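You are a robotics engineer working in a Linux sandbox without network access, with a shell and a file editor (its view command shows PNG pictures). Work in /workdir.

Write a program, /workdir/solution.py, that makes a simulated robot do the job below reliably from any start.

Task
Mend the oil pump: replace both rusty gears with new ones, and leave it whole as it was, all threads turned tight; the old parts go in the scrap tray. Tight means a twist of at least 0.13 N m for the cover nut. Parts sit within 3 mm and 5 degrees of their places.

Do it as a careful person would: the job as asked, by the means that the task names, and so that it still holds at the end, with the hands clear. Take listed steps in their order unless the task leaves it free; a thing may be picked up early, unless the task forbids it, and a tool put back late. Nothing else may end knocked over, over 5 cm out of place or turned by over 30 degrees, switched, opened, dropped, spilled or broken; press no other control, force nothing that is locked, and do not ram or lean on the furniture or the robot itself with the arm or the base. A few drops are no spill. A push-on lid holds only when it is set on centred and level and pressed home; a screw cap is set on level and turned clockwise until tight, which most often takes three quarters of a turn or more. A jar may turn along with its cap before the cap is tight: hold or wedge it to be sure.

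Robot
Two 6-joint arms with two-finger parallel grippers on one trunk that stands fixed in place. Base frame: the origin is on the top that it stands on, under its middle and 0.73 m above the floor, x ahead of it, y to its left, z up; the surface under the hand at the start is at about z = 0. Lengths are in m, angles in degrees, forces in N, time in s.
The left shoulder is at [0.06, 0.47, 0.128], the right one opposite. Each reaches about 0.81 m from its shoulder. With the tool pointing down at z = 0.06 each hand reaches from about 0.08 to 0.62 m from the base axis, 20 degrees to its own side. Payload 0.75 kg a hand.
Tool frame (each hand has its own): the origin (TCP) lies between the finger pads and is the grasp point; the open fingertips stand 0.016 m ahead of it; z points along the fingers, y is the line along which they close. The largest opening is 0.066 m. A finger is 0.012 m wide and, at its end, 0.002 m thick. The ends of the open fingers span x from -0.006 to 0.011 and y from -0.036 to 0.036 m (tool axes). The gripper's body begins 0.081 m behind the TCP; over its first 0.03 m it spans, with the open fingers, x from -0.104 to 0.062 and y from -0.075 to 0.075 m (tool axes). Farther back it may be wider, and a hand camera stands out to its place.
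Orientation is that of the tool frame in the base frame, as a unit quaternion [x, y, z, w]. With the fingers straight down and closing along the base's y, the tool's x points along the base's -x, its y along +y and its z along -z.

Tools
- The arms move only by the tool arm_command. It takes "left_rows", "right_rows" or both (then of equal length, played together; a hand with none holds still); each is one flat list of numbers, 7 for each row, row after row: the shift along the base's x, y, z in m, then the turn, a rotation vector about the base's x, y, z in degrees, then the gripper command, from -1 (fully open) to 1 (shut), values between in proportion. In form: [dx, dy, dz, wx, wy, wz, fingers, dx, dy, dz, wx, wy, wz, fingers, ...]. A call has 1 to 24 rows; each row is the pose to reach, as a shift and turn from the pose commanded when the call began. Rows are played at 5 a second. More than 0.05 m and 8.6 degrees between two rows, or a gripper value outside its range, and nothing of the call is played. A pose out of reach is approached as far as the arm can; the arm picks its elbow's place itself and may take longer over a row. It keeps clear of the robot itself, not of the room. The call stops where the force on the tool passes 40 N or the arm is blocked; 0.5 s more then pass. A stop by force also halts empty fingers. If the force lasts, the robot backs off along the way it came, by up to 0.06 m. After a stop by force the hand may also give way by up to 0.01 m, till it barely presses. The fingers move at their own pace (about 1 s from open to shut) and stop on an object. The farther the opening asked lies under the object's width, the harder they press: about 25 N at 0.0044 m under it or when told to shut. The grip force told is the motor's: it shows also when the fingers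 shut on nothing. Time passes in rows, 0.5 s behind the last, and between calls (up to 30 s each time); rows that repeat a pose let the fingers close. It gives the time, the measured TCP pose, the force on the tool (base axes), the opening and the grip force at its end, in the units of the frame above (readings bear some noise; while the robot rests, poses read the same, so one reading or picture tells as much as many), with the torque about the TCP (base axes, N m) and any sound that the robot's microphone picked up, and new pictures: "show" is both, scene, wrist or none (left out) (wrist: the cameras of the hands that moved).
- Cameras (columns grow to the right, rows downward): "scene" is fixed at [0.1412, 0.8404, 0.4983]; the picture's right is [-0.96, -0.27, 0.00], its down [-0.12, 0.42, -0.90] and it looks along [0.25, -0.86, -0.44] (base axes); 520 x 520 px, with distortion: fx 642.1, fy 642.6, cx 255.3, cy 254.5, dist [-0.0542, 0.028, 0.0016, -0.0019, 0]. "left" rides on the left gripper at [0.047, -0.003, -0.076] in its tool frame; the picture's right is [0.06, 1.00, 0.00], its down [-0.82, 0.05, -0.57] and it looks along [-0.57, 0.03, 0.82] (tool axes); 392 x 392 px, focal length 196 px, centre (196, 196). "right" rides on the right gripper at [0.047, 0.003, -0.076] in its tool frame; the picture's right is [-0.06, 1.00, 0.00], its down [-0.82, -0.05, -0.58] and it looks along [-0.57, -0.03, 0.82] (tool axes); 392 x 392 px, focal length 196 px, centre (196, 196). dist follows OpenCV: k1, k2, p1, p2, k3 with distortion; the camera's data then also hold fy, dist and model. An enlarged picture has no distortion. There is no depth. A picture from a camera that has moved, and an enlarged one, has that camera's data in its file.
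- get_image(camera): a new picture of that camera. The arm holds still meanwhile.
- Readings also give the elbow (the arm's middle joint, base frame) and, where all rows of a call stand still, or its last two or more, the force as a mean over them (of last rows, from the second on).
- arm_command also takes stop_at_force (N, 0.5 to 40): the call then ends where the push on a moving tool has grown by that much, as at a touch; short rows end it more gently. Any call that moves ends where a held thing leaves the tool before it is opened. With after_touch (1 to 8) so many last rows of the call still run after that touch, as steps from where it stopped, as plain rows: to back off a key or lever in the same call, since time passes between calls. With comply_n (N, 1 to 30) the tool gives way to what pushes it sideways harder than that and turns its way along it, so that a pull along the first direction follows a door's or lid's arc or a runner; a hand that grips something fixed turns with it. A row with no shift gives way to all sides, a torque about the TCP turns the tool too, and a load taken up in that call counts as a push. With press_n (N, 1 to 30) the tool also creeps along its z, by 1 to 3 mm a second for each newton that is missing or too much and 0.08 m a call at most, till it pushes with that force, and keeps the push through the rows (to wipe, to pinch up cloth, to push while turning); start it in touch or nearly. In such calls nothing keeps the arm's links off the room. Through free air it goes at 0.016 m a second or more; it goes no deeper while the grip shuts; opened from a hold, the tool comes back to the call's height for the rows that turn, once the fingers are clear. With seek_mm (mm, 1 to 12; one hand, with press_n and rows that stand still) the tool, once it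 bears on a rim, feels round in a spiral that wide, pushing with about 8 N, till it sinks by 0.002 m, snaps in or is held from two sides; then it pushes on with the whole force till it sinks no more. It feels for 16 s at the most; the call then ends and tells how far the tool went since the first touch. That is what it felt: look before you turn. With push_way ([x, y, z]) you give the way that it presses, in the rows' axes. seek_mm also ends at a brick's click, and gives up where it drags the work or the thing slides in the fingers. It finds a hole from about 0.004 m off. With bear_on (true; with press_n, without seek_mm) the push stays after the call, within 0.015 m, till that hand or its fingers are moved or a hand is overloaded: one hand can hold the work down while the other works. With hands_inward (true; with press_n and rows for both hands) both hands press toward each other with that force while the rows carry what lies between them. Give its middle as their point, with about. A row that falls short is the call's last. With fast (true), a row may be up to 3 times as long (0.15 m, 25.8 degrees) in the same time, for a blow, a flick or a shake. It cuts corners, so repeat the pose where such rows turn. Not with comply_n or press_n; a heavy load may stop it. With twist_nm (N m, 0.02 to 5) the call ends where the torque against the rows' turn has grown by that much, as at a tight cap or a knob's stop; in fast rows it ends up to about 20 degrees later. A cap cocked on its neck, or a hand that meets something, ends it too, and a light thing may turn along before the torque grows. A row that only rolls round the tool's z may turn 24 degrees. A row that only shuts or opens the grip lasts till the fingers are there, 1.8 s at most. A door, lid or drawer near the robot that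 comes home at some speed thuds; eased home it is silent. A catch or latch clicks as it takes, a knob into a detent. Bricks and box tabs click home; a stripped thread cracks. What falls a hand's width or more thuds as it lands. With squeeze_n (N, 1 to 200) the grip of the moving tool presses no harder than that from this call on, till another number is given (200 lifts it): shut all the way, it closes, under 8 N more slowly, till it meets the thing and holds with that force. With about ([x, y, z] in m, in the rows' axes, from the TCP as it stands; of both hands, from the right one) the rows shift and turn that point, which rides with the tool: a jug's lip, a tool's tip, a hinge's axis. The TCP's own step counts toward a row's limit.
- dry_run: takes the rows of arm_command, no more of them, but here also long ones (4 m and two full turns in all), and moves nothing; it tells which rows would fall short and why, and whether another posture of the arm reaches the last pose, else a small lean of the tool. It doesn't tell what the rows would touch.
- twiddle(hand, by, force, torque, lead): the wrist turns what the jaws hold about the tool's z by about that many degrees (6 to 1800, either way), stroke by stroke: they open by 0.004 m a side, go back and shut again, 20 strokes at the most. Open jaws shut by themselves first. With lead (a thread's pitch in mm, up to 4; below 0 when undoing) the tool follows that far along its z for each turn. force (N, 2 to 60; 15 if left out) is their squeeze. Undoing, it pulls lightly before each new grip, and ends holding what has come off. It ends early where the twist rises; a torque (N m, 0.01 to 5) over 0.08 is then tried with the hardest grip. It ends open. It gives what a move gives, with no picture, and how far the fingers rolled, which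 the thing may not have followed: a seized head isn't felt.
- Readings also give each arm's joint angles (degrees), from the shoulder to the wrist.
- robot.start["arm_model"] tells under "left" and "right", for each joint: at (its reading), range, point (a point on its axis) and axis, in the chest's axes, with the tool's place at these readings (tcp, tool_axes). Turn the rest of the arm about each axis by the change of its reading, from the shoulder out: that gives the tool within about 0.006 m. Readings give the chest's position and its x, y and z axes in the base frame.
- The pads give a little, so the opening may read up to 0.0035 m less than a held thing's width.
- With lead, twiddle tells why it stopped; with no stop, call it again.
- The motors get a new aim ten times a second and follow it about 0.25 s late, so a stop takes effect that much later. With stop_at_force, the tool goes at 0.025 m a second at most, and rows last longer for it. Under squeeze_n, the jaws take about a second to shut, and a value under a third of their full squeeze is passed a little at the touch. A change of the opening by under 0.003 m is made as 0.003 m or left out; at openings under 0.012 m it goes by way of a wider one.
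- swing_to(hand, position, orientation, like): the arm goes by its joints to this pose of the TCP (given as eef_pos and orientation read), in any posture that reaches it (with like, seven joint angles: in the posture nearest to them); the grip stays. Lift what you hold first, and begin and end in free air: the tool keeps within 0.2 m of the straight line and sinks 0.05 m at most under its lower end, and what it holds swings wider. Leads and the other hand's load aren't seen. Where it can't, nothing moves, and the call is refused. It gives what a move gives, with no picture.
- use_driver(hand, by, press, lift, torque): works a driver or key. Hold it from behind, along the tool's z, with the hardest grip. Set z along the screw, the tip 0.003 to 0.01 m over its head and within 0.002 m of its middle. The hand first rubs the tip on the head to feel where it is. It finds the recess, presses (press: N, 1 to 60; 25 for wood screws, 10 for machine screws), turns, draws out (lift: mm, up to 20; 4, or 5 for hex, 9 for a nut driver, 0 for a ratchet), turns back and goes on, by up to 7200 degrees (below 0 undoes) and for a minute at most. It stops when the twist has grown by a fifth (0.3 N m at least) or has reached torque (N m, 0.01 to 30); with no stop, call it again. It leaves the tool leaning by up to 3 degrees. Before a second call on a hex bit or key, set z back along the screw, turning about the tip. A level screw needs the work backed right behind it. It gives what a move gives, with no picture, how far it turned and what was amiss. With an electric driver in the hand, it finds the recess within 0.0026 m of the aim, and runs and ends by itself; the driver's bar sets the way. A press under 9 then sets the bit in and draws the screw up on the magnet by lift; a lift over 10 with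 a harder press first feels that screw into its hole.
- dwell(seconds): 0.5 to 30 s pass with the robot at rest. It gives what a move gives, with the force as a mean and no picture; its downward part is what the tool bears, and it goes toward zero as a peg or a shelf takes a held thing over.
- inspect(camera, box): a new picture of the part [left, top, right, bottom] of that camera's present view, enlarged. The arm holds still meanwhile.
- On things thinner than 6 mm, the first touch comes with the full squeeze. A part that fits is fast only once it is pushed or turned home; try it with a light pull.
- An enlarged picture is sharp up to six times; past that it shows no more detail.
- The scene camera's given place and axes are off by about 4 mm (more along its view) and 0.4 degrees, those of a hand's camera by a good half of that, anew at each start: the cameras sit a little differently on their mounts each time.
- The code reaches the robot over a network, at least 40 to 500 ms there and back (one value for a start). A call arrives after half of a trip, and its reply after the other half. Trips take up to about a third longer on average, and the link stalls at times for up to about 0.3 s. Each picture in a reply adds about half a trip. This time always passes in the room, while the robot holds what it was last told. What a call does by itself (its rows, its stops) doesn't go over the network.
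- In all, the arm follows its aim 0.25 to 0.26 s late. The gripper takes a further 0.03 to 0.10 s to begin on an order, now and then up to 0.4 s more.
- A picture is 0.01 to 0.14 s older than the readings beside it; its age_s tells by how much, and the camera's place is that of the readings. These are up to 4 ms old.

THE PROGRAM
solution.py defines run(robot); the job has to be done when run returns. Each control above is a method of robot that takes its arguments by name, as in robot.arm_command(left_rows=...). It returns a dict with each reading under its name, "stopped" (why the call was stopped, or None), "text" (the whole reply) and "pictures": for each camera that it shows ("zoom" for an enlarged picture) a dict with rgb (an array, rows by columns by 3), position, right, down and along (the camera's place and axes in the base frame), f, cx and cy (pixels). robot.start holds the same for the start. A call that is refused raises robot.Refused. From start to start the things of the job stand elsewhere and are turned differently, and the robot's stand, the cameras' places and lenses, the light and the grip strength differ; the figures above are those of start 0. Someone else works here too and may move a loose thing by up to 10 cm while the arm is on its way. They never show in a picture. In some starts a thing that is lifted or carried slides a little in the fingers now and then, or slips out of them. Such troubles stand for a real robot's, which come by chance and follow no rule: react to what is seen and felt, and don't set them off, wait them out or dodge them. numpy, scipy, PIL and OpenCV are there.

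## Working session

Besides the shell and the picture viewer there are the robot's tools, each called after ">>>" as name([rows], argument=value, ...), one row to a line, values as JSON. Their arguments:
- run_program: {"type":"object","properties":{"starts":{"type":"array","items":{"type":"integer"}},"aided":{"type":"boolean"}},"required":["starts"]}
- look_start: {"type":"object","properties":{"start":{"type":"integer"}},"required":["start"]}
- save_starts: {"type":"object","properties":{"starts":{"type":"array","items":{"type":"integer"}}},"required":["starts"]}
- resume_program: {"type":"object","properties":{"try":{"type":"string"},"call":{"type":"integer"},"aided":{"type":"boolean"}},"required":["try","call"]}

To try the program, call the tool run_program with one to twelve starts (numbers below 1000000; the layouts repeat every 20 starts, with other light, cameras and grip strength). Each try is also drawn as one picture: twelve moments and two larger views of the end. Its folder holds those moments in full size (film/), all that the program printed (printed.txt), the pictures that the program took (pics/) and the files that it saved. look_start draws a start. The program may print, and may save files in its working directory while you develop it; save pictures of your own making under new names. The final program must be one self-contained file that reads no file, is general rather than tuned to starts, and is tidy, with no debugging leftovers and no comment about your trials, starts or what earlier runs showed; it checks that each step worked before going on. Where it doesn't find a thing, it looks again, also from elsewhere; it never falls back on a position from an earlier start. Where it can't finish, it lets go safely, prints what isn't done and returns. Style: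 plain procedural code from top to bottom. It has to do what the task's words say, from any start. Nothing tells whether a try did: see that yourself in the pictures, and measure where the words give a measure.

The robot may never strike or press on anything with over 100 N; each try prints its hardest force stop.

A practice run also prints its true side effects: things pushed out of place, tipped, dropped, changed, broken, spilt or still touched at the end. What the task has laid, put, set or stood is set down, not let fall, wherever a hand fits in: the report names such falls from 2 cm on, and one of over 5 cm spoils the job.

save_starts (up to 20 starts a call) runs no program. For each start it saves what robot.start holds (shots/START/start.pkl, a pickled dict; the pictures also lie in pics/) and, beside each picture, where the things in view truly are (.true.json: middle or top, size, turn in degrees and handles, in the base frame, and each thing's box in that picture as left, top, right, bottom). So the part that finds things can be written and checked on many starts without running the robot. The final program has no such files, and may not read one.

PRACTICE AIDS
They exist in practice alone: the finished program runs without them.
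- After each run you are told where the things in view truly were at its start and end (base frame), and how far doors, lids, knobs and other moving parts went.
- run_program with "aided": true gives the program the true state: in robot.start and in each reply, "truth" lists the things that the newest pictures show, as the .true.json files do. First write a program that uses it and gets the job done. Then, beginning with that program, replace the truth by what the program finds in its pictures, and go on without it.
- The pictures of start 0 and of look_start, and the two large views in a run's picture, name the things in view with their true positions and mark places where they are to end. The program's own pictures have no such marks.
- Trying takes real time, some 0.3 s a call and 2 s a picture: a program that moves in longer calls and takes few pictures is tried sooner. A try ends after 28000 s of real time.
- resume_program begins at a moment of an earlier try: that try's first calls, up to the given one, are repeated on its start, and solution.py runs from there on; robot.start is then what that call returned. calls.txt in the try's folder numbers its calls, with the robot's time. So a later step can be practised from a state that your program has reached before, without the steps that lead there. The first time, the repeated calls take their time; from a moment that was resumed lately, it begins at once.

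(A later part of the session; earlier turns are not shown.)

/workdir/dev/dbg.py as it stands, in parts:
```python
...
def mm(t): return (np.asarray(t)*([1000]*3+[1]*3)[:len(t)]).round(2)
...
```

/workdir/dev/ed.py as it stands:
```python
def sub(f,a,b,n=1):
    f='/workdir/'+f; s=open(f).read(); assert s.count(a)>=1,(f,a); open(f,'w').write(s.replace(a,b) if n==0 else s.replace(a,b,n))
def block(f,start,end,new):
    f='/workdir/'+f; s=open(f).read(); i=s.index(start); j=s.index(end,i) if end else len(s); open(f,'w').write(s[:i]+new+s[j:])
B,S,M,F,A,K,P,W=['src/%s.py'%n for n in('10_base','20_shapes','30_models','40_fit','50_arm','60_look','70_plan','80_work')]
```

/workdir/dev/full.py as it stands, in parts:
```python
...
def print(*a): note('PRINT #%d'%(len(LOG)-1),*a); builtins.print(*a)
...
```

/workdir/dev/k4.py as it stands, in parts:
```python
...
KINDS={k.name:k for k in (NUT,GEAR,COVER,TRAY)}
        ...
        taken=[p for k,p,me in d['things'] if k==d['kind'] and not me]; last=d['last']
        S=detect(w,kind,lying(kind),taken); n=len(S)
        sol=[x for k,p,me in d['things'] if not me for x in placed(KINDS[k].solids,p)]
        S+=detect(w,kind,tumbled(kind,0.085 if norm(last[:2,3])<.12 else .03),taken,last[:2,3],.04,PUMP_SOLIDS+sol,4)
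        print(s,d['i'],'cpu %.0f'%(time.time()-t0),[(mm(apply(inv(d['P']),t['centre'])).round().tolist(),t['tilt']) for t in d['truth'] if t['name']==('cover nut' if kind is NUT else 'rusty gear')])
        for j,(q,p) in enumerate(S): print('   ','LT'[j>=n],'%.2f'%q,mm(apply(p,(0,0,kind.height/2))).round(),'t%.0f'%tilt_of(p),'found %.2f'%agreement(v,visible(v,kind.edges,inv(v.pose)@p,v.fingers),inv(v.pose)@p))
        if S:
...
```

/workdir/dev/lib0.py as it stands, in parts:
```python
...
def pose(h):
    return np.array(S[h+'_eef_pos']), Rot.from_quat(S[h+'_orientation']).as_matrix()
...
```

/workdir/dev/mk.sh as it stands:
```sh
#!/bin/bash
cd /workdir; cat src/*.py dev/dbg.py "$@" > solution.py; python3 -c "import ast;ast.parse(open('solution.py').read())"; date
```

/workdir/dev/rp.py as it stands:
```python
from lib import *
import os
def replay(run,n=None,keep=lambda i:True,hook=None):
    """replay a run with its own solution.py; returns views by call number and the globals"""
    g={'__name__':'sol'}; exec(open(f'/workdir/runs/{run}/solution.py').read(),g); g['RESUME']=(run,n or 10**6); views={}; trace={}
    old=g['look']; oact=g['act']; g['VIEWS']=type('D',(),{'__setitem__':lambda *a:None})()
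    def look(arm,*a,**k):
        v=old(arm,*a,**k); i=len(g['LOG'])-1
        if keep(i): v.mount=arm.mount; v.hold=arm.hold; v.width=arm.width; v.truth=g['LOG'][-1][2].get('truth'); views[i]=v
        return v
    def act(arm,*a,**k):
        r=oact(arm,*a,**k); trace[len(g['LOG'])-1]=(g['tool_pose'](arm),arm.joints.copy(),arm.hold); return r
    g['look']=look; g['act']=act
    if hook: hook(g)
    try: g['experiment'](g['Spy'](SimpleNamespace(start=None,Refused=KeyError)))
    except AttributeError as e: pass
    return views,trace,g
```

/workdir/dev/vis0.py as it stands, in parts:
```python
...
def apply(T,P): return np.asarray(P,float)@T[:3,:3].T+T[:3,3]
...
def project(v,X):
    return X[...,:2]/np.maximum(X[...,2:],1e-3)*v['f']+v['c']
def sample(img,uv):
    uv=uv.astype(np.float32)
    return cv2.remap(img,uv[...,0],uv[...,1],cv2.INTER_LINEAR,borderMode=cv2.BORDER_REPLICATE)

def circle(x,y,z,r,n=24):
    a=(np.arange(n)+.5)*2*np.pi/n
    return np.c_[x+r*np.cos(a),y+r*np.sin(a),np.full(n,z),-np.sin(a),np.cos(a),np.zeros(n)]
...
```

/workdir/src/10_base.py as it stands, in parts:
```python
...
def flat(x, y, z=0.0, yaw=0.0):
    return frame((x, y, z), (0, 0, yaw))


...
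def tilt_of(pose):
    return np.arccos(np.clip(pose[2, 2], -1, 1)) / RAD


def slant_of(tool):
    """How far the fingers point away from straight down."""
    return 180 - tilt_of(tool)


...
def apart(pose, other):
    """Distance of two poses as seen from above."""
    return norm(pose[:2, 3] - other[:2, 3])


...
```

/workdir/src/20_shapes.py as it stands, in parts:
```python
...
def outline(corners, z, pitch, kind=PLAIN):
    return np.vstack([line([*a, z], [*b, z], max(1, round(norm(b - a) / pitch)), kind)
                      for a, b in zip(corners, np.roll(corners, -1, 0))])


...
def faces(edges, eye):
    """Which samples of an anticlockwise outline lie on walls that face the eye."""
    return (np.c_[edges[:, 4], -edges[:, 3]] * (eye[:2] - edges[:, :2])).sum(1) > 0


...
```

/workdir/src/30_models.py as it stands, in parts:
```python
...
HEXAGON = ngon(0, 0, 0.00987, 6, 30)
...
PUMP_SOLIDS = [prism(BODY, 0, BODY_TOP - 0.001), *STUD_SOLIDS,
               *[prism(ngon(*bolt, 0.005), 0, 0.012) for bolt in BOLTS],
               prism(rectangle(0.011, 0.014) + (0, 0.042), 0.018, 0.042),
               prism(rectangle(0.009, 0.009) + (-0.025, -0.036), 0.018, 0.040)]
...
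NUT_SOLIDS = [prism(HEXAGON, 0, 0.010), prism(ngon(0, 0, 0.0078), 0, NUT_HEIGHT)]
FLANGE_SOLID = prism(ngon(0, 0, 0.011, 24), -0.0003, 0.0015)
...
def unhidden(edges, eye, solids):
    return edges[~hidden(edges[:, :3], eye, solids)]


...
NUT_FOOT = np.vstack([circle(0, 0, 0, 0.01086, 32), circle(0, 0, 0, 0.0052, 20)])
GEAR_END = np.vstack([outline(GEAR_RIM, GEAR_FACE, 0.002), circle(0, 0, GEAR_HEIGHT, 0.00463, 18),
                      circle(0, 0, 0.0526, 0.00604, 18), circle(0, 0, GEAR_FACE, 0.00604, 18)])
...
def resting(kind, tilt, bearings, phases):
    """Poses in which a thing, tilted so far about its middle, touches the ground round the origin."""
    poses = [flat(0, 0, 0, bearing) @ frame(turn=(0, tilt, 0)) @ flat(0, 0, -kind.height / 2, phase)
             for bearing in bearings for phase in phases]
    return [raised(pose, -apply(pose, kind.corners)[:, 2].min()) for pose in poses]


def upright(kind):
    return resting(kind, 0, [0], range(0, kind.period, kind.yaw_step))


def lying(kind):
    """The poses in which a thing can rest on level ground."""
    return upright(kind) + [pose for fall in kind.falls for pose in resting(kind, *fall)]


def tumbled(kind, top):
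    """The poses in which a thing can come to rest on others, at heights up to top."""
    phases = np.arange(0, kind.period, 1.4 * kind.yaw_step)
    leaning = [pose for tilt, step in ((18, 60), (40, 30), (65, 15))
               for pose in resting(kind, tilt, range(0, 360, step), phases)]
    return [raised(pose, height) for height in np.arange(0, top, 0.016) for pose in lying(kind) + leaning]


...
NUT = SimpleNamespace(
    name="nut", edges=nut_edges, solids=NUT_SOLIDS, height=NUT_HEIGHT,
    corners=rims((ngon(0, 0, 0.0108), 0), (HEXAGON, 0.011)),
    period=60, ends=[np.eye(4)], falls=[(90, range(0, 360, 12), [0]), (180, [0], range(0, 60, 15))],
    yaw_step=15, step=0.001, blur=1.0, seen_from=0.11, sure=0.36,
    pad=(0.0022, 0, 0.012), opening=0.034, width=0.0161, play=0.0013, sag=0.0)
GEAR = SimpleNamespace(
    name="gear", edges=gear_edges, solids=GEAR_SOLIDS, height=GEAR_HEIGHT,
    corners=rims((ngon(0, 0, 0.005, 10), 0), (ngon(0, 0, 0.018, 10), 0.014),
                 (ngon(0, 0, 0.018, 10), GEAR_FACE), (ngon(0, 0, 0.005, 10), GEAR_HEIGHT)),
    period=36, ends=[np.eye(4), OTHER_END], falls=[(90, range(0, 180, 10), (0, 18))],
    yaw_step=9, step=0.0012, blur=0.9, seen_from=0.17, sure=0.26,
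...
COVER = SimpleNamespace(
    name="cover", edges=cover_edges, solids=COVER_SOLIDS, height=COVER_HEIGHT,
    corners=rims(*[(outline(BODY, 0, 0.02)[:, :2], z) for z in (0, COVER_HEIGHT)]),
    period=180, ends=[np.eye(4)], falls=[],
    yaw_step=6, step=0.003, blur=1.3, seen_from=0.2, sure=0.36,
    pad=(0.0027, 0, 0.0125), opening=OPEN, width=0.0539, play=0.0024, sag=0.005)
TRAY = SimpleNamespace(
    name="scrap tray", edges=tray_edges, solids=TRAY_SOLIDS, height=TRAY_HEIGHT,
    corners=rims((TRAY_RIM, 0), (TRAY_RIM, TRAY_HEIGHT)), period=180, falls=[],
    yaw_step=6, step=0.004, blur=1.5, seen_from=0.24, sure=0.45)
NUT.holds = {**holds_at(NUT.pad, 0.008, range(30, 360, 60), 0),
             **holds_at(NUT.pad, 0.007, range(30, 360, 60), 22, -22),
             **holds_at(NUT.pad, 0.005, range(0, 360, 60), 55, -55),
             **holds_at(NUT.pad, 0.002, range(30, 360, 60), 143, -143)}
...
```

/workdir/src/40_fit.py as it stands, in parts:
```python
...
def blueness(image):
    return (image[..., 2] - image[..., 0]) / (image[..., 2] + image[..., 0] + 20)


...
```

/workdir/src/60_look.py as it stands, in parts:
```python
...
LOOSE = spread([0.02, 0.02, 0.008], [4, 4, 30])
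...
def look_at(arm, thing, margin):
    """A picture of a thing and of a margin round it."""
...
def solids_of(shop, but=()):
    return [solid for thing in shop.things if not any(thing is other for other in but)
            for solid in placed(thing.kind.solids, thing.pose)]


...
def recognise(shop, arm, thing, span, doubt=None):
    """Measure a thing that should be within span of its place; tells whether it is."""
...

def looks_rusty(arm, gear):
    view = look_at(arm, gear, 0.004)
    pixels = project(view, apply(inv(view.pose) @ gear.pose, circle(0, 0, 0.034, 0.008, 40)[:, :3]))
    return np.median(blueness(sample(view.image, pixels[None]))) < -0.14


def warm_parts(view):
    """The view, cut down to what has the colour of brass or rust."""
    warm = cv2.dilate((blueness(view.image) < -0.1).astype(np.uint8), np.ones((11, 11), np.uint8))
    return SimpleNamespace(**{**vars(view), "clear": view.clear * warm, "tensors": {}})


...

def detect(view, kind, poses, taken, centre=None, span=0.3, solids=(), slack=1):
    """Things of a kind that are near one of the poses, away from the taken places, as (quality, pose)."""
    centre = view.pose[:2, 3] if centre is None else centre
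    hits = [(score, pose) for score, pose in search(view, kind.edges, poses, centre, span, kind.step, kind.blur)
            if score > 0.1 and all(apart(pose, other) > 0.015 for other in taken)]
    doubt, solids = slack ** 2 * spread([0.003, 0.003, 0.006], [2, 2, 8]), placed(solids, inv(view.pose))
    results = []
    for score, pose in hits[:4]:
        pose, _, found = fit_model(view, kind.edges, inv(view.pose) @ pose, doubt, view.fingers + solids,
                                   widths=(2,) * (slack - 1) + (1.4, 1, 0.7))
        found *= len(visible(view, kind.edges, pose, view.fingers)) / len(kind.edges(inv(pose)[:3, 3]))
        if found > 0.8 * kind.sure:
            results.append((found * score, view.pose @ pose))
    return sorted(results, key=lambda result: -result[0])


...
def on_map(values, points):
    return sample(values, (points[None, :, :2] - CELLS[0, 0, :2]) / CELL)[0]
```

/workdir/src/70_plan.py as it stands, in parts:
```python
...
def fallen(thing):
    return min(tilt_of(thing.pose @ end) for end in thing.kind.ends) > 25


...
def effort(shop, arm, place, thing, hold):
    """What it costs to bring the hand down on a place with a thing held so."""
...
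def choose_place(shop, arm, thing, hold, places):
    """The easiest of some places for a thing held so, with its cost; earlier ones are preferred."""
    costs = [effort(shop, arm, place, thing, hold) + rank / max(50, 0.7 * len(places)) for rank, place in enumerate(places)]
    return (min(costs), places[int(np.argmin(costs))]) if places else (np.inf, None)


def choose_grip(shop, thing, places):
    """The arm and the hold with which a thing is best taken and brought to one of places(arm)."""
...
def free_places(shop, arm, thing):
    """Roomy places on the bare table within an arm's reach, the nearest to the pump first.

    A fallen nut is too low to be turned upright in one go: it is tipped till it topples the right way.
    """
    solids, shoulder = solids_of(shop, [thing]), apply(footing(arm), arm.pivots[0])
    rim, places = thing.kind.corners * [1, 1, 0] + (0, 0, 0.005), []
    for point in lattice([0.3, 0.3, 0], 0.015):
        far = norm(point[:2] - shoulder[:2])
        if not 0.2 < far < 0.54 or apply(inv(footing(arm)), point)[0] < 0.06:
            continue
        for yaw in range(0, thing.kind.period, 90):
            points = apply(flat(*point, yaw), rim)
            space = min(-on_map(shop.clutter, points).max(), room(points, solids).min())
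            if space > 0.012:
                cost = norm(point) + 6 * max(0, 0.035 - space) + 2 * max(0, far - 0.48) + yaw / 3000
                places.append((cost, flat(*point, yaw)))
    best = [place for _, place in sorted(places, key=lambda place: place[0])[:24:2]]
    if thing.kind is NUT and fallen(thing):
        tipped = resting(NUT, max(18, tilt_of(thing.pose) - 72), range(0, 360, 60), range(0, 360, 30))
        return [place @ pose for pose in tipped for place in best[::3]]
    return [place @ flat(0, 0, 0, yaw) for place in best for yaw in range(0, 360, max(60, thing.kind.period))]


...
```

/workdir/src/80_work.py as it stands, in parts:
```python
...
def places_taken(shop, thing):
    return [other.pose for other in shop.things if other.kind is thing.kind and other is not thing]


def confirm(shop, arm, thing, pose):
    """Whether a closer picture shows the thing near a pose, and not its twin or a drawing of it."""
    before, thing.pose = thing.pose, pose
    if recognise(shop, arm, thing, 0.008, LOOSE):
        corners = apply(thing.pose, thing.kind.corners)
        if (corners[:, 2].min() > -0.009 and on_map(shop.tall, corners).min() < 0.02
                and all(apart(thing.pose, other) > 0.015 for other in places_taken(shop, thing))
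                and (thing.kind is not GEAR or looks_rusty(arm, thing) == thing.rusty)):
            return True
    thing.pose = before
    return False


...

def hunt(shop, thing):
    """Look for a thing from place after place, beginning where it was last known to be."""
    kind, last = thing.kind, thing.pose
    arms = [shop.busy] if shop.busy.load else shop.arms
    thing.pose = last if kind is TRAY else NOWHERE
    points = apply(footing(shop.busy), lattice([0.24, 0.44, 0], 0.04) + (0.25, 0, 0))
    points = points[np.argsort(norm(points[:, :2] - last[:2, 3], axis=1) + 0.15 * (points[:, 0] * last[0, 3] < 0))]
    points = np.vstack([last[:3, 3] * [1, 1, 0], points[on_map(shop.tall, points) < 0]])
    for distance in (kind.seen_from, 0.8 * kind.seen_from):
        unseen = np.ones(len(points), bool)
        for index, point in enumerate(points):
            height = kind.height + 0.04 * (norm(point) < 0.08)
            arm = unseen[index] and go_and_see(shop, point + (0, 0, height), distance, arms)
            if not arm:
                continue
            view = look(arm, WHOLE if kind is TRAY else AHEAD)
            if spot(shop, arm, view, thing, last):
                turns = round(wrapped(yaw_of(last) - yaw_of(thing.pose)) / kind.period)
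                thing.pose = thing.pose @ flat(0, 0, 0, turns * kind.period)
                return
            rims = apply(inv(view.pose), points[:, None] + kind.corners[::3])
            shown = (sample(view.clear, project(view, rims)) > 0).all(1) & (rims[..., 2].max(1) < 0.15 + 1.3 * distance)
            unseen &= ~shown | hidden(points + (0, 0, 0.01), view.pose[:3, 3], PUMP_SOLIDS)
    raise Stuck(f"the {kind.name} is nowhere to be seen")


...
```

View /workdir/tmp/a.png

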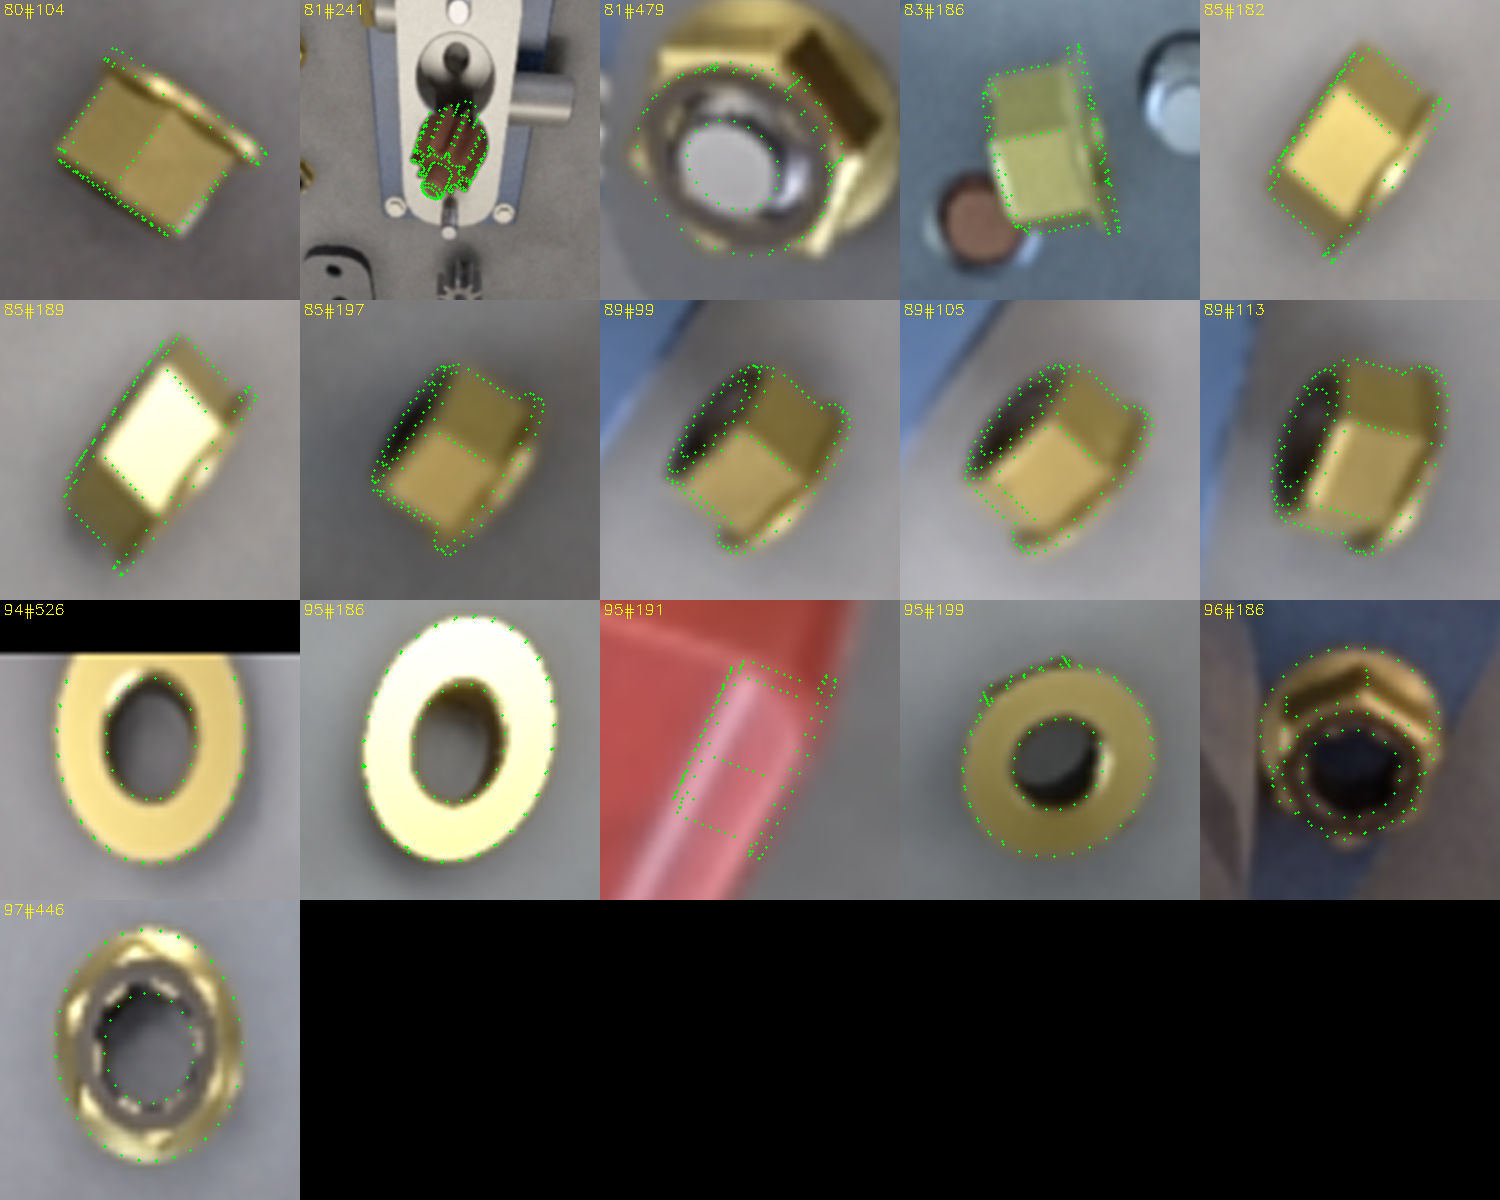

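```bash
cd /workdir && python3 - <<'E'
import sys; sys.path.insert(0,'dev')
from ed import *
block(K,'def looks_rusty','def warm_parts','''def colours_of(view, thing, points):
    return sample(view.image, project(view, apply(inv(view.pose) @ thing.pose, points))[None])[0]


def looks_rusty(view, gear):
    return np.median(blueness(colours_of(view, gear, circle(0, 0, 0.034, 0.008, 40)[:, :3]))) < -0.14


def brass_share(view, nut):
    """How much of what should be a nut's flats and flange has the colour of brass."""
    skin = unhidden(NUT_SKIN, (inv(nut.pose) @ view.pose)[:3, 3], [*NUT_SOLIDS, FLANGE_SOLID])
    red, green, blue = colours_of(view, nut, skin[:, :3]).T
    return np.mean((green > 1.12 * blue) & (red < 1.6 * green))


''')
sub(M,'''GEAR_END = np''','''NUT_SKIN = np.vstack([*[outline(HEXAGON, z, 0.004) for z in (0.004, 0.0085)],
                      *[circle(0, 0, -0.0003, radius, 24) for radius in (0.0068, 0.0092)]])
GEAR_END = np''')
block(M,'def lying(','def tumbled','''def stances(kind):
    """For each way in which a thing can lie on level ground, its poses."""
    return [upright(kind), *[resting(kind, *fall) for fall in kind.falls]]


''')
sub(M,'for pose in lying(kind) + leaning]','for pose in sum(stances(kind), leaning)]')
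block(W,'def confirm(','def hunt(','''def has_its_colour(arm, thing):
    if thing.kind is GEAR:
        return looks_rusty(look_at(arm, thing, 0.004), thing) == thing.rusty
    return not (thing.kind is NUT and fallen(thing)) or brass_share(look_at(arm, thing, 0.004), thing) > 0.8


def confirm(shop, arm, thing, pose):
    """Whether a closer picture shows the thing near a pose, and not its twin or a drawing of it."""
    before, thing.pose = thing.pose, pose
    if recognise(shop, arm, thing, 0.008, LOOSE):
        corners = apply(thing.pose, thing.kind.corners)
        if (corners[:, 2].min() > -0.009 and on_map(shop.tall, corners).min() < 0.02
                and all(apart(thing.pose, other) > 0.015 for other in places_taken(shop, thing))
                and has_its_colour(arm, thing)):
            return True
    thing.pose = before
    return False


def spot(shop, arm, view, thing, last):
    """Find a thing in a picture: anywhere on the table, or on top of others near its last place."""
    kind, taken, solids = thing.kind, places_taken(shop, thing), PUMP_SOLIDS + solids_of(shop, [thing])
    if kind is NUT or thing.rusty:
        view = warm_parts(view)
    sightings = [sighting for poses in stances(kind) for sighting in detect(view, kind, poses, taken, solids)]
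    if kind is not TRAY and apart(view.pose, last) < 0.14:
        poses = tumbled(kind, 0.085 if norm(last[:2, 3]) < 0.12 else 0.03)
        sightings += detect(view, kind, poses, taken, solids, last[:2, 3], 0.04, 4)
    return any(confirm(shop, arm, thing, pose) for _, pose in sorted(sightings, key=lambda sighting: -sighting[0]))


''')
sub(K,'taken, centre=None, span=0.3, solids=(), slack=1','taken, solids=(), centre=None, span=0.3, slack=1')
sub('dev/k4.py','''        S=detect(w,kind,lying(kind),taken); n=len(S)
''','')
sub('dev/k4.py','''        S+=detect(w,kind,tumbled(kind,0.085 if norm(last[:2,3])<.12 else .03),taken,last[:2,3],.04,PUMP_SOLIDS+sol,4)''','''        S=[x for ps in stances(kind) for x in detect(w,kind,ps,taken,PUMP_SOLIDS+sol)]; n=len(S)
        S+=detect(w,kind,tumbled(kind,0.085 if norm(last[:2,3])<.12 else .03),taken,PUMP_SOLIDS+sol,last[:2,3],.04,4)''')
sub('dev/k4.py',"'t%.0f'%tilt_of(p),","'t%.0f'%tilt_of(p),'brass %.2f'%brass_share(v,SimpleNamespace(pose=p)),")
E
cd dev; timeout 570 python3 k4.py 80 81 83 85 89 94 95 96 97 | uniq
```

```text
80 104 cpu 7 [([-181.0, -70.0, 9.0], 90), ([49.0, -1.0, 72.0], 0)]
    L 0.38 [-182.  -71.    8.] t95 brass 0.88 found 0.68
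    L 0.14 [-31. -38.  10.] t98 brass 0.52 found 0.22
    L 0.12 [-197.   81.    9.] t91 brass 0.00 found 0.72
    L 0.12 [-31. -33.   0.] t178 brass 0.47 found 0.17
81 241 cpu 26 [([-242.0, 39.0, 31.0], 0), ([16.0, -2.0, 58.0], 23)]
    L 0.15 [39. -9. 29.] t1 brass 0.62 found 0.04
    L 0.05 [ 1. -0. 26.] t1 brass 0.50 found 0.12
    L 0.05 [16. 24. 27.] t2 brass 0.06 found 0.17
    L 0.10 [202.  37.  19.] t89 brass 1.00 found 0.33
    T 0.16 [18. -1. 52.] t34 brass 0.58 found 0.37
81 479 cpu 19 [([-18.0, -162.0, 6.0], 0), ([49.0, 0.0, 72.0], 0)]
    L 0.23 [-37. -42.   9.] t85 brass 0.18 found 0.49
    T 0.25 [-27. -41.  46.] t63 brass 0.00 found 0.48
    T 0.21 [-27. -42.  49.] t63 brass 0.00 found 0.47
83 186 cpu 11 [([-32.0, -104.0, 6.0], 0), ([32.0, 4.0, 75.0], 90)]
    T 0.29 [33.  5. 80.] t85 brass 0.53 found 0.54
    T 0.27 [33.  4. 77.] t94 brass 0.81 found 0.48
85 182 cpu 10 [([-38.0, -101.0, 6.0], 0), ([129.0, -24.0, 9.0], 90)]
    L 0.44 [128. -26.   8.] t94 brass 0.72 found 0.66
    L 0.26 [132. -26.   7.] t94 brass 0.57 found 0.49
    T 0.43 [128. -26.   8.] t95 brass 0.70 found 0.66
85 189 cpu 13 [([-38.0, -101.0, 6.0], 0), ([129.0, -24.0, 9.0], 90)]
    L 0.40 [130. -25.  10.] t93 brass 0.93 found 0.66
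    T 0.40 [129. -25.  12.] t95 brass 0.95 found 0.66
    T 0.38 [129. -25.  14.] t96 brass 0.90 found 0.66
    T 0.24 [129. -26.   4.] t97 brass 0.92 found 0.52
85 197 cpu 12 [([-38.0, -101.0, 6.0], 0), ([129.0, -24.0, 9.0], 90)]
    L 0.21 [119. -29.  -7.] t1 brass 0.71 found 0.39
    L 0.40 [128. -25.   9.] t93 brass 1.00 found 0.65
    T 0.40 [129. -25.  12.] t100 brass 1.00 found 0.64
    T 0.31 [129. -25.  11.] t98 brass 1.00 found 0.60
    T 0.11 [101. -33. -28.] t60 brass 0.36 found 0.32
89 99 cpu 18 [([-106.0, 12.0, 9.0], 90), ([49.0, -0.0, 72.0], 0)]
    L 0.18 [-112.   21.   -6.] t2 brass 0.69 found 0.37
    L 0.51 [-107.   15.    5.] t92 brass 1.00 found 0.70
    L 0.38 [-107.   14.    5.] t92 brass 1.00 found 0.70
    L 0.14 [-37. -41.  13.] t90 brass 0.13 found 0.32
    L 0.21 [-112.   19.   -9.] t177 brass 0.81 found 0.40
    L 0.13 [-111.   17.   -5.] t178 brass 0.79 found 0.35
    T 0.48 [-108.   16.    1.] t92 brass 1.00 found 0.70
    T 0.15 [-100.    4.   25.] t25 brass 0.25 found 0.34
89 105 cpu 18 [([-106.0, 12.0, 9.0], 90), ([49.0, -0.0, 72.0], 0)]
    L 0.16 [-112.   17.   -3.] t2 brass 0.62 found 0.32
    L 0.45 [-109.   14.    4.] t93 brass 1.00 found 0.67
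    L 0.33 [-40. -41.   6.] t88 brass 0.13 found 0.55
    L 0.27 [-113.   16.   -5.] t177 brass 0.83 found 0.46
    T 0.44 [-111.   16.   -3.] t94 brass 1.00 found 0.66
    T 0.19 [-36. -39.  38.] t57 brass 0.00 found 0.40
    T 0.19 [-97.   4.  34.] t20 brass 0.31 found 0.36
89 113 cpu 17 [([-106.0, 12.0, 9.0], 90), ([49.0, -0.0, 72.0], 0)]
    L 0.18 [-113.   17.   -1.] t2 brass 0.71 found 0.38
    L 0.43 [-109.   14.    5.] t92 brass 1.00 found 0.63
    L 0.33 [-38. -41.   4.] t89 brass 0.16 found 0.57
    L 0.26 [-36. -42.   9.] t92 brass 0.34 found 0.56
    L 0.26 [-112.   15.   -3.] t176 brass 0.81 found 0.48
    T 0.41 [-111.   15.   -2.] t92 brass 1.00 found 0.62
    T 0.20 [-34. -39.  41.] t57 brass 0.00 found 0.42
    T 0.18 [-120.   22.  -20.] t12 brass 0.72 found 0.37
94 526 cpu 17 [([3.0, -114.0, 6.0], 180), ([49.0, 1.0, 72.0], 0)]
    L 0.08 [-39. -40.   1.] t0 brass 0.33 found 0.23
    L 0.13 [-38. -41.  10.] t92 brass 0.16 found 0.34
    L 0.45 [   2. -114.    7.] t180 brass 1.00 found 0.81
    L 0.14 [-38. -37.  -2.] t179 brass 0.46 found 0.28
    T 0.24 [-31. -42.  46.] t63 brass 0.00 found 0.44
95 186 cpu 5 [([-7.0, -104.0, 6.0], 0), ([161.0, -29.0, 6.0], 180)]
    L 0.51 [160. -30.  10.] t179 brass 1.00 found 0.81
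    T 0.22 [  -9. -105.    5.] t30 brass 0.78 found 0.42
95 191 cpu 3 [([-7.0, -104.0, 6.0], 0), ([161.0, -29.0, 6.0], 180)]
    L 0.25 [-228.  -37.    8.] t92 brass 0.00 found 0.42
95 199 cpu 8 [([-7.0, -104.0, 6.0], 0), ([161.0, -29.0, 6.0], 180)]
    L 0.18 [161. -32.  13.] t1 brass 1.00 found 0.31
    L 0.20 [163. -29.  12.] t86 brass 0.83 found 0.44
    L 0.12 [198.  28.  10.] t90 brass 1.00 found 0.30
    L 0.60 [161. -31.   5.] t179 brass 1.00 found 0.79
    T 0.30 [  -8. -107.    4.] t48 brass 0.70 found 0.38
96 186 cpu 22 [([-47.0, 104.0, 6.0], 0), ([52.0, -37.0, 13.0], 0)]
    L 0.25 [ 49. -39.   9.] t2 brass 1.00 found 0.41
    T 0.27 [ 49. -38.  11.] t4 brass 1.00 found 0.43
    T 0.23 [ 50. -38.  13.] t2 brass 1.00 found 0.44
    T 0.22 [ 52. -37.  19.] t12 brass 0.94 found 0.45
    T 0.17 [ 75. -48. -28.] t21 brass 0.00 found 0.28
97 446 cpu 24 [([-78.0, -105.0, 6.0], 0), ([47.0, -101.0, 6.0], 0)]
    L 0.20 [  46. -102.    0.] t0 brass 1.00 found 0.41
    L 0.11 [-41. -37.   4.] t0 brass 0.25 found 0.14
    L 0.23 [-264.   31.    9.] t86 brass 0.00 found 0.45
    L 0.53 [  46. -102.   -5.] t180 brass 0.62 found 0.68
    L 0.19 [-40. -35.   3.] t179 brass 0.48 found 0.23
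    L 0.15 [-39. -35.   4.] t179 brass 0.48 found 0.09
    T 0.53 [  46. -102.    1.] t177 brass 0.60 found 0.67
    T 0.26 [-23. -48.  55.] t66 brass 0.00 found 0.47
    T 0.24 [ -80. -105.    3.] t3 brass 0.93 found 0.48
    T 0.23 [-23. -48.  57.] t67 brass 0.00 found 0.46
```

```bash
cd /workdir && python3 - <<'E'
import sys; sys.path.insert(0,'dev')
from ed import *
sub(M,"for z in (0.004, 0.0085)]","for z in (0.004, 0.008)]")
sub(M,"(0.0068, 0.0092)","(0.0085, 0.0108)")
sub(K,"colours_of(view, nut, skin[:, :3]).T","colours_of(view, nut, skin[:, :3] * (0.8, 0.8, 1)).T")
E
cd dev; timeout 570 python3 k4.py 80 83 85 97 | uniq | grep -E "cpu|0\.[2-9][0-9] \["; cat > k5.py <<'E'
from rp import *
import time
views,trace,g=replay('018_start80',n=60,keep=lambda i:False)
s=g['SHOP']; KINDS={k.name:k for k in (NUT,GEAR,COVER,TRAY)}
for t in s.things: t.kind=KINDS[t.kind.name]
nut=s.nuts[0]
for x,y,z,tilt,b in [(-.15,-.07,0,90,0),(-.15,-.07,0,90,100),(.129,-.024,0,90,40),(-.106,.012,0,90,160),(.032,.004,.066,90,70),(.003,-.114,0,180,0),(.052,-.037,.006,0,112),(0.05,.1,0,90,90),(0.05,.1,0,90,270),(-.27,.02,.004,90,0),(-.27,.02,.004,180,0)]:
    nut.pose=flat(x,y,z-.002*(tilt==90))@resting(NUT,tilt,[b],[0])[0]; t0=time.time()
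    try:
        arm,hold=choose_grip(s,nut,lambda a:free_places(s,a,nut)); c,pl=choose_place(s,arm,nut,hold,free_places(s,arm,nut))
        print(x,y,tilt,b,arm.name,'slant %.0f %.0f'%(slant_of(nut.pose@inv(hold)),slant_of(pl@inv(hold))),'cost %.1f %.1f'%(effort(s,arm,nut.pose,nut,hold),c),mm(pl[:3,3]),'%.0fs'%(time.time()-t0))
    except Stuck as e: print(x,y,tilt,b,e)
E
python3 k5.py
```

```text
80 104 cpu 7 [([-181.0, -70.0, 9.0], 90), ([49.0, -1.0, 72.0], 0)]
    L 0.38 [-182.  -71.    8.] t95 brass 0.91 found 0.68
83 186 cpu 11 [([-32.0, -104.0, 6.0], 0), ([32.0, 4.0, 75.0], 90)]
    T 0.29 [33.  5. 80.] t85 brass 0.57 found 0.54
    T 0.27 [33.  4. 77.] t94 brass 0.78 found 0.48
85 182 cpu 10 [([-38.0, -101.0, 6.0], 0), ([129.0, -24.0, 9.0], 90)]
    L 0.44 [128. -26.   8.] t94 brass 0.73 found 0.66
    L 0.26 [132. -26.   7.] t94 brass 0.65 found 0.49
    T 0.43 [128. -26.   8.] t95 brass 0.76 found 0.66
85 189 cpu 14 [([-38.0, -101.0, 6.0], 0), ([129.0, -24.0, 9.0], 90)]
    L 0.40 [130. -25.  10.] t93 brass 1.00 found 0.66
    T 0.40 [129. -25.  12.] t95 brass 1.00 found 0.66
    T 0.38 [129. -25.  14.] t96 brass 0.93 found 0.66
    T 0.24 [129. -26.   4.] t97 brass 0.94 found 0.52
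85 197 cpu 12 [([-38.0, -101.0, 6.0], 0), ([129.0, -24.0, 9.0], 90)]
    L 0.21 [119. -29.  -7.] t1 brass 0.83 found 0.39
    L 0.40 [128. -25.   9.] t93 brass 1.00 found 0.65
    T 0.40 [129. -25.  12.] t100 brass 1.00 found 0.64
    T 0.31 [129. -25.  11.] t98 brass 1.00 found 0.60
97 446 cpu 21 [([-78.0, -105.0, 6.0], 0), ([47.0, -101.0, 6.0], 0)]
    L 0.20 [  46. -102.    0.] t0 brass 0.58 found 0.41
    L 0.23 [-264.   31.    9.] t86 brass 0.00 found 0.45
    L 0.53 [  46. -102.   -5.] t180 brass 0.62 found 0.68
    T 0.53 [  46. -102.    1.] t177 brass 0.60 found 0.67
    T 0.26 [-23. -48.  55.] t66 brass 0.04 found 0.47
    T 0.24 [ -80. -105.    3.] t3 brass 0.96 found 0.48
    T 0.23 [-23. -48.  57.] t67 brass 0.07 found 0.46
-0.15 -0.07 90 0 no hand can get at the nut
-0.15 -0.07 90 100 no hand can get at the nut
0.129 -0.024 90 40 right slant 35 37 cost 1.3 0.9 [  61.84 -135.      3.34] 2s
-0.106 0.012 90 160 left slant 35 37 cost 6.8 0.6 [  28.16 -120.      3.34] 1s
0.032 0.004 90 70 no hand can get at the nut
0.003 -0.114 180 0 left slant 37 35 cost 2.0 0.6 [  24.34 -120.     12.79] 1s
0.052 -0.037 0 112 no hand can get at the nut
0.05 0.1 90 90 no hand can get at the nut
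0.05 0.1 90 270 no hand can get at the nut
-0.27 0.02 90 0 left slant 35 37 cost 2.8 0.6 [  28.16 -120.      3.34] 2s
-0.27 0.02 180 0 left slant 37 35 cost 1.1 1.3 [  -9.34 -135.     12.79] 1s
```

```bash
cd /workdir && python3 - <<'E'
import sys; sys.path.insert(0,'dev')
from ed import *
block(M,'NUT_SKIN =','GEAR_END =','''NUT_FLATS = np.vstack([outline(HEXAGON, z, 0.004) for z in (0.004, 0.008)])
''')
block(K,'def brass_share','def warm_parts','''def brass_share(view, nut):
    """How much of what should be a nut's flange or flats has the colour of brass."""
    eye = (inv(nut.pose) @ view.pose)[:3, 3]
    skin = circle(0, 0, 0, 0.0088, 24) if eye[2] < -0.5 * norm(eye) else NUT_FLATS[faces(NUT_FLATS, eye)]
    red, green, blue = colours_of(view, nut, skin[:, :3] * (0.8, 0.8, 1)).T if len(skin) else np.zeros(3)
    return np.mean((green > 1.12 * blue) & (red < 1.6 * green))


''')
sub(M,"0.007, range(30, 360, 60), 22, -22)","0.0065, range(30, 360, 60), 20, -20, 34, -34)")
sub(M,"0.005, range(0, 360, 60), 55, -55)","0.004, range(0, 360, 60), 70, -70, 88, -88)")
sub(P,'''        tipped = resting(NUT, max(18, tilt_of(thing.pose) - 72), range(0, 360, 60), range(0, 360, 30))
        return [place @ pose for pose in tipped for place in best[::3]]
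''','''        return [place @ pose for tilt in ((34, 50) if tilt_of(thing.pose) < 135 else (108,))
                for pose in resting(NUT, tilt, range(0, 360, 60), range(0, 360, 30)) for place in best[::3]]
''')
sub(W,'thing) > 0.8','thing) > 0.75')
E
cd dev; timeout 570 python3 k4.py 80 83 85 97 94| uniq | grep -E "cpu|0\.[2-9][0-9] \["; python3 k5.py
```

```text
80 104 cpu 8 [([-181.0, -70.0, 9.0], 90), ([49.0, -1.0, 72.0], 0)]
    L 0.38 [-182.  -71.    8.] t95 brass 1.00 found 0.68
83 186 cpu 12 [([-32.0, -104.0, 6.0], 0), ([32.0, 4.0, 75.0], 90)]
    T 0.29 [33.  5. 80.] t85 brass 1.00 found 0.54
    T 0.27 [33.  4. 77.] t94 brass 1.00 found 0.48
85 182 cpu 10 [([-38.0, -101.0, 6.0], 0), ([129.0, -24.0, 9.0], 90)]
    L 0.44 [128. -26.   8.] t94 brass 1.00 found 0.66
    L 0.26 [132. -26.   7.] t94 brass 0.83 found 0.49
    T 0.43 [128. -26.   8.] t95 brass 1.00 found 0.66
85 189 cpu 12 [([-38.0, -101.0, 6.0], 0), ([129.0, -24.0, 9.0], 90)]
    L 0.40 [130. -25.  10.] t93 brass 1.00 found 0.66
    T 0.40 [129. -25.  12.] t95 brass 1.00 found 0.66
    T 0.38 [129. -25.  14.] t96 brass 1.00 found 0.66
    T 0.24 [129. -26.   4.] t97 brass 1.00 found 0.52
85 197 cpu 11 [([-38.0, -101.0, 6.0], 0), ([129.0, -24.0, 9.0], 90)]
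    L 0.21 [119. -29.  -7.] t1 brass 1.00 found 0.39
    L 0.40 [128. -25.   9.] t93 brass 1.00 found 0.65
    T 0.40 [129. -25.  12.] t100 brass 1.00 found 0.64
    T 0.31 [129. -25.  11.] t98 brass 1.00 found 0.60
97 446 cpu 20 [([-78.0, -105.0, 6.0], 0), ([47.0, -101.0, 6.0], 0)]
    L 0.20 [  46. -102.    0.] t0 brass 0.00 found 0.41
    L 0.23 [-264.   31.    9.] t86 brass 0.00 found 0.45
    L 0.53 [  46. -102.   -5.] t180 brass 0.38 found 0.68
    T 0.53 [  46. -102.    1.] t177 brass 0.46 found 0.67
    T 0.26 [-23. -48.  55.] t66 brass 0.08 found 0.47
    T 0.24 [ -80. -105.    3.] t3 brass 0.92 found 0.48
    T 0.23 [-23. -48.  57.] t67 brass 0.08 found 0.46
94 526 cpu 16 [([3.0, -114.0, 6.0], 180), ([49.0, 1.0, 72.0], 0)]
    L 0.45 [   2. -114.    7.] t180 brass 1.00 found 0.81
    T 0.24 [-31. -42.  46.] t63 brass 0.08 found 0.44
-0.15 -0.07 90 0 left slant 2 38 cost 0.1 1.4 [  25.44 -120.      8.27] 2s
-0.15 -0.07 90 100 left slant 20 36 cost 1.0 1.1 [ -11.67 -135.      6.04] 3s
0.129 -0.024 90 40 right slant 20 36 cost 0.8 0.5 [  63.33 -135.      6.04] 3s
-0.106 0.012 90 160 left slant 20 36 cost 0.6 0.5 [  26.67 -120.      6.04] 3s
0.032 0.004 90 70 no hand can get at the nut
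0.003 -0.114 180 0 left slant 37 35 cost 2.0 0.6 [  24.34 -120.     12.79] 1s
0.052 -0.037 0 112 left slant 34 34 cost 6.2 0.3 [   0. -105.    0.] 1s
0.05 0.1 90 90 no hand can get at the nut
0.05 0.1 90 270 no hand can get at the nut
-0.27 0.02 90 0 left slant 20 36 cost 0.3 0.5 [  26.67 -120.      6.04] 2s
-0.27 0.02 180 0 left slant 37 35 cost 1.1 1.3 [  -9.34 -135.     12.79] 1s
```

```bash
cd /workdir && cat > dev/nuts2.py <<'E'
PROB={'nut':1,'cover':0,'gear':0}
_attempt2=attempt
def attempt(*a):
    if _STEP[0]<2: _attempt2(*a)
E
dev/mk.sh dev/full.py dev/inject.py dev/nuts2.py
```

```text
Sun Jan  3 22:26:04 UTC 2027
```

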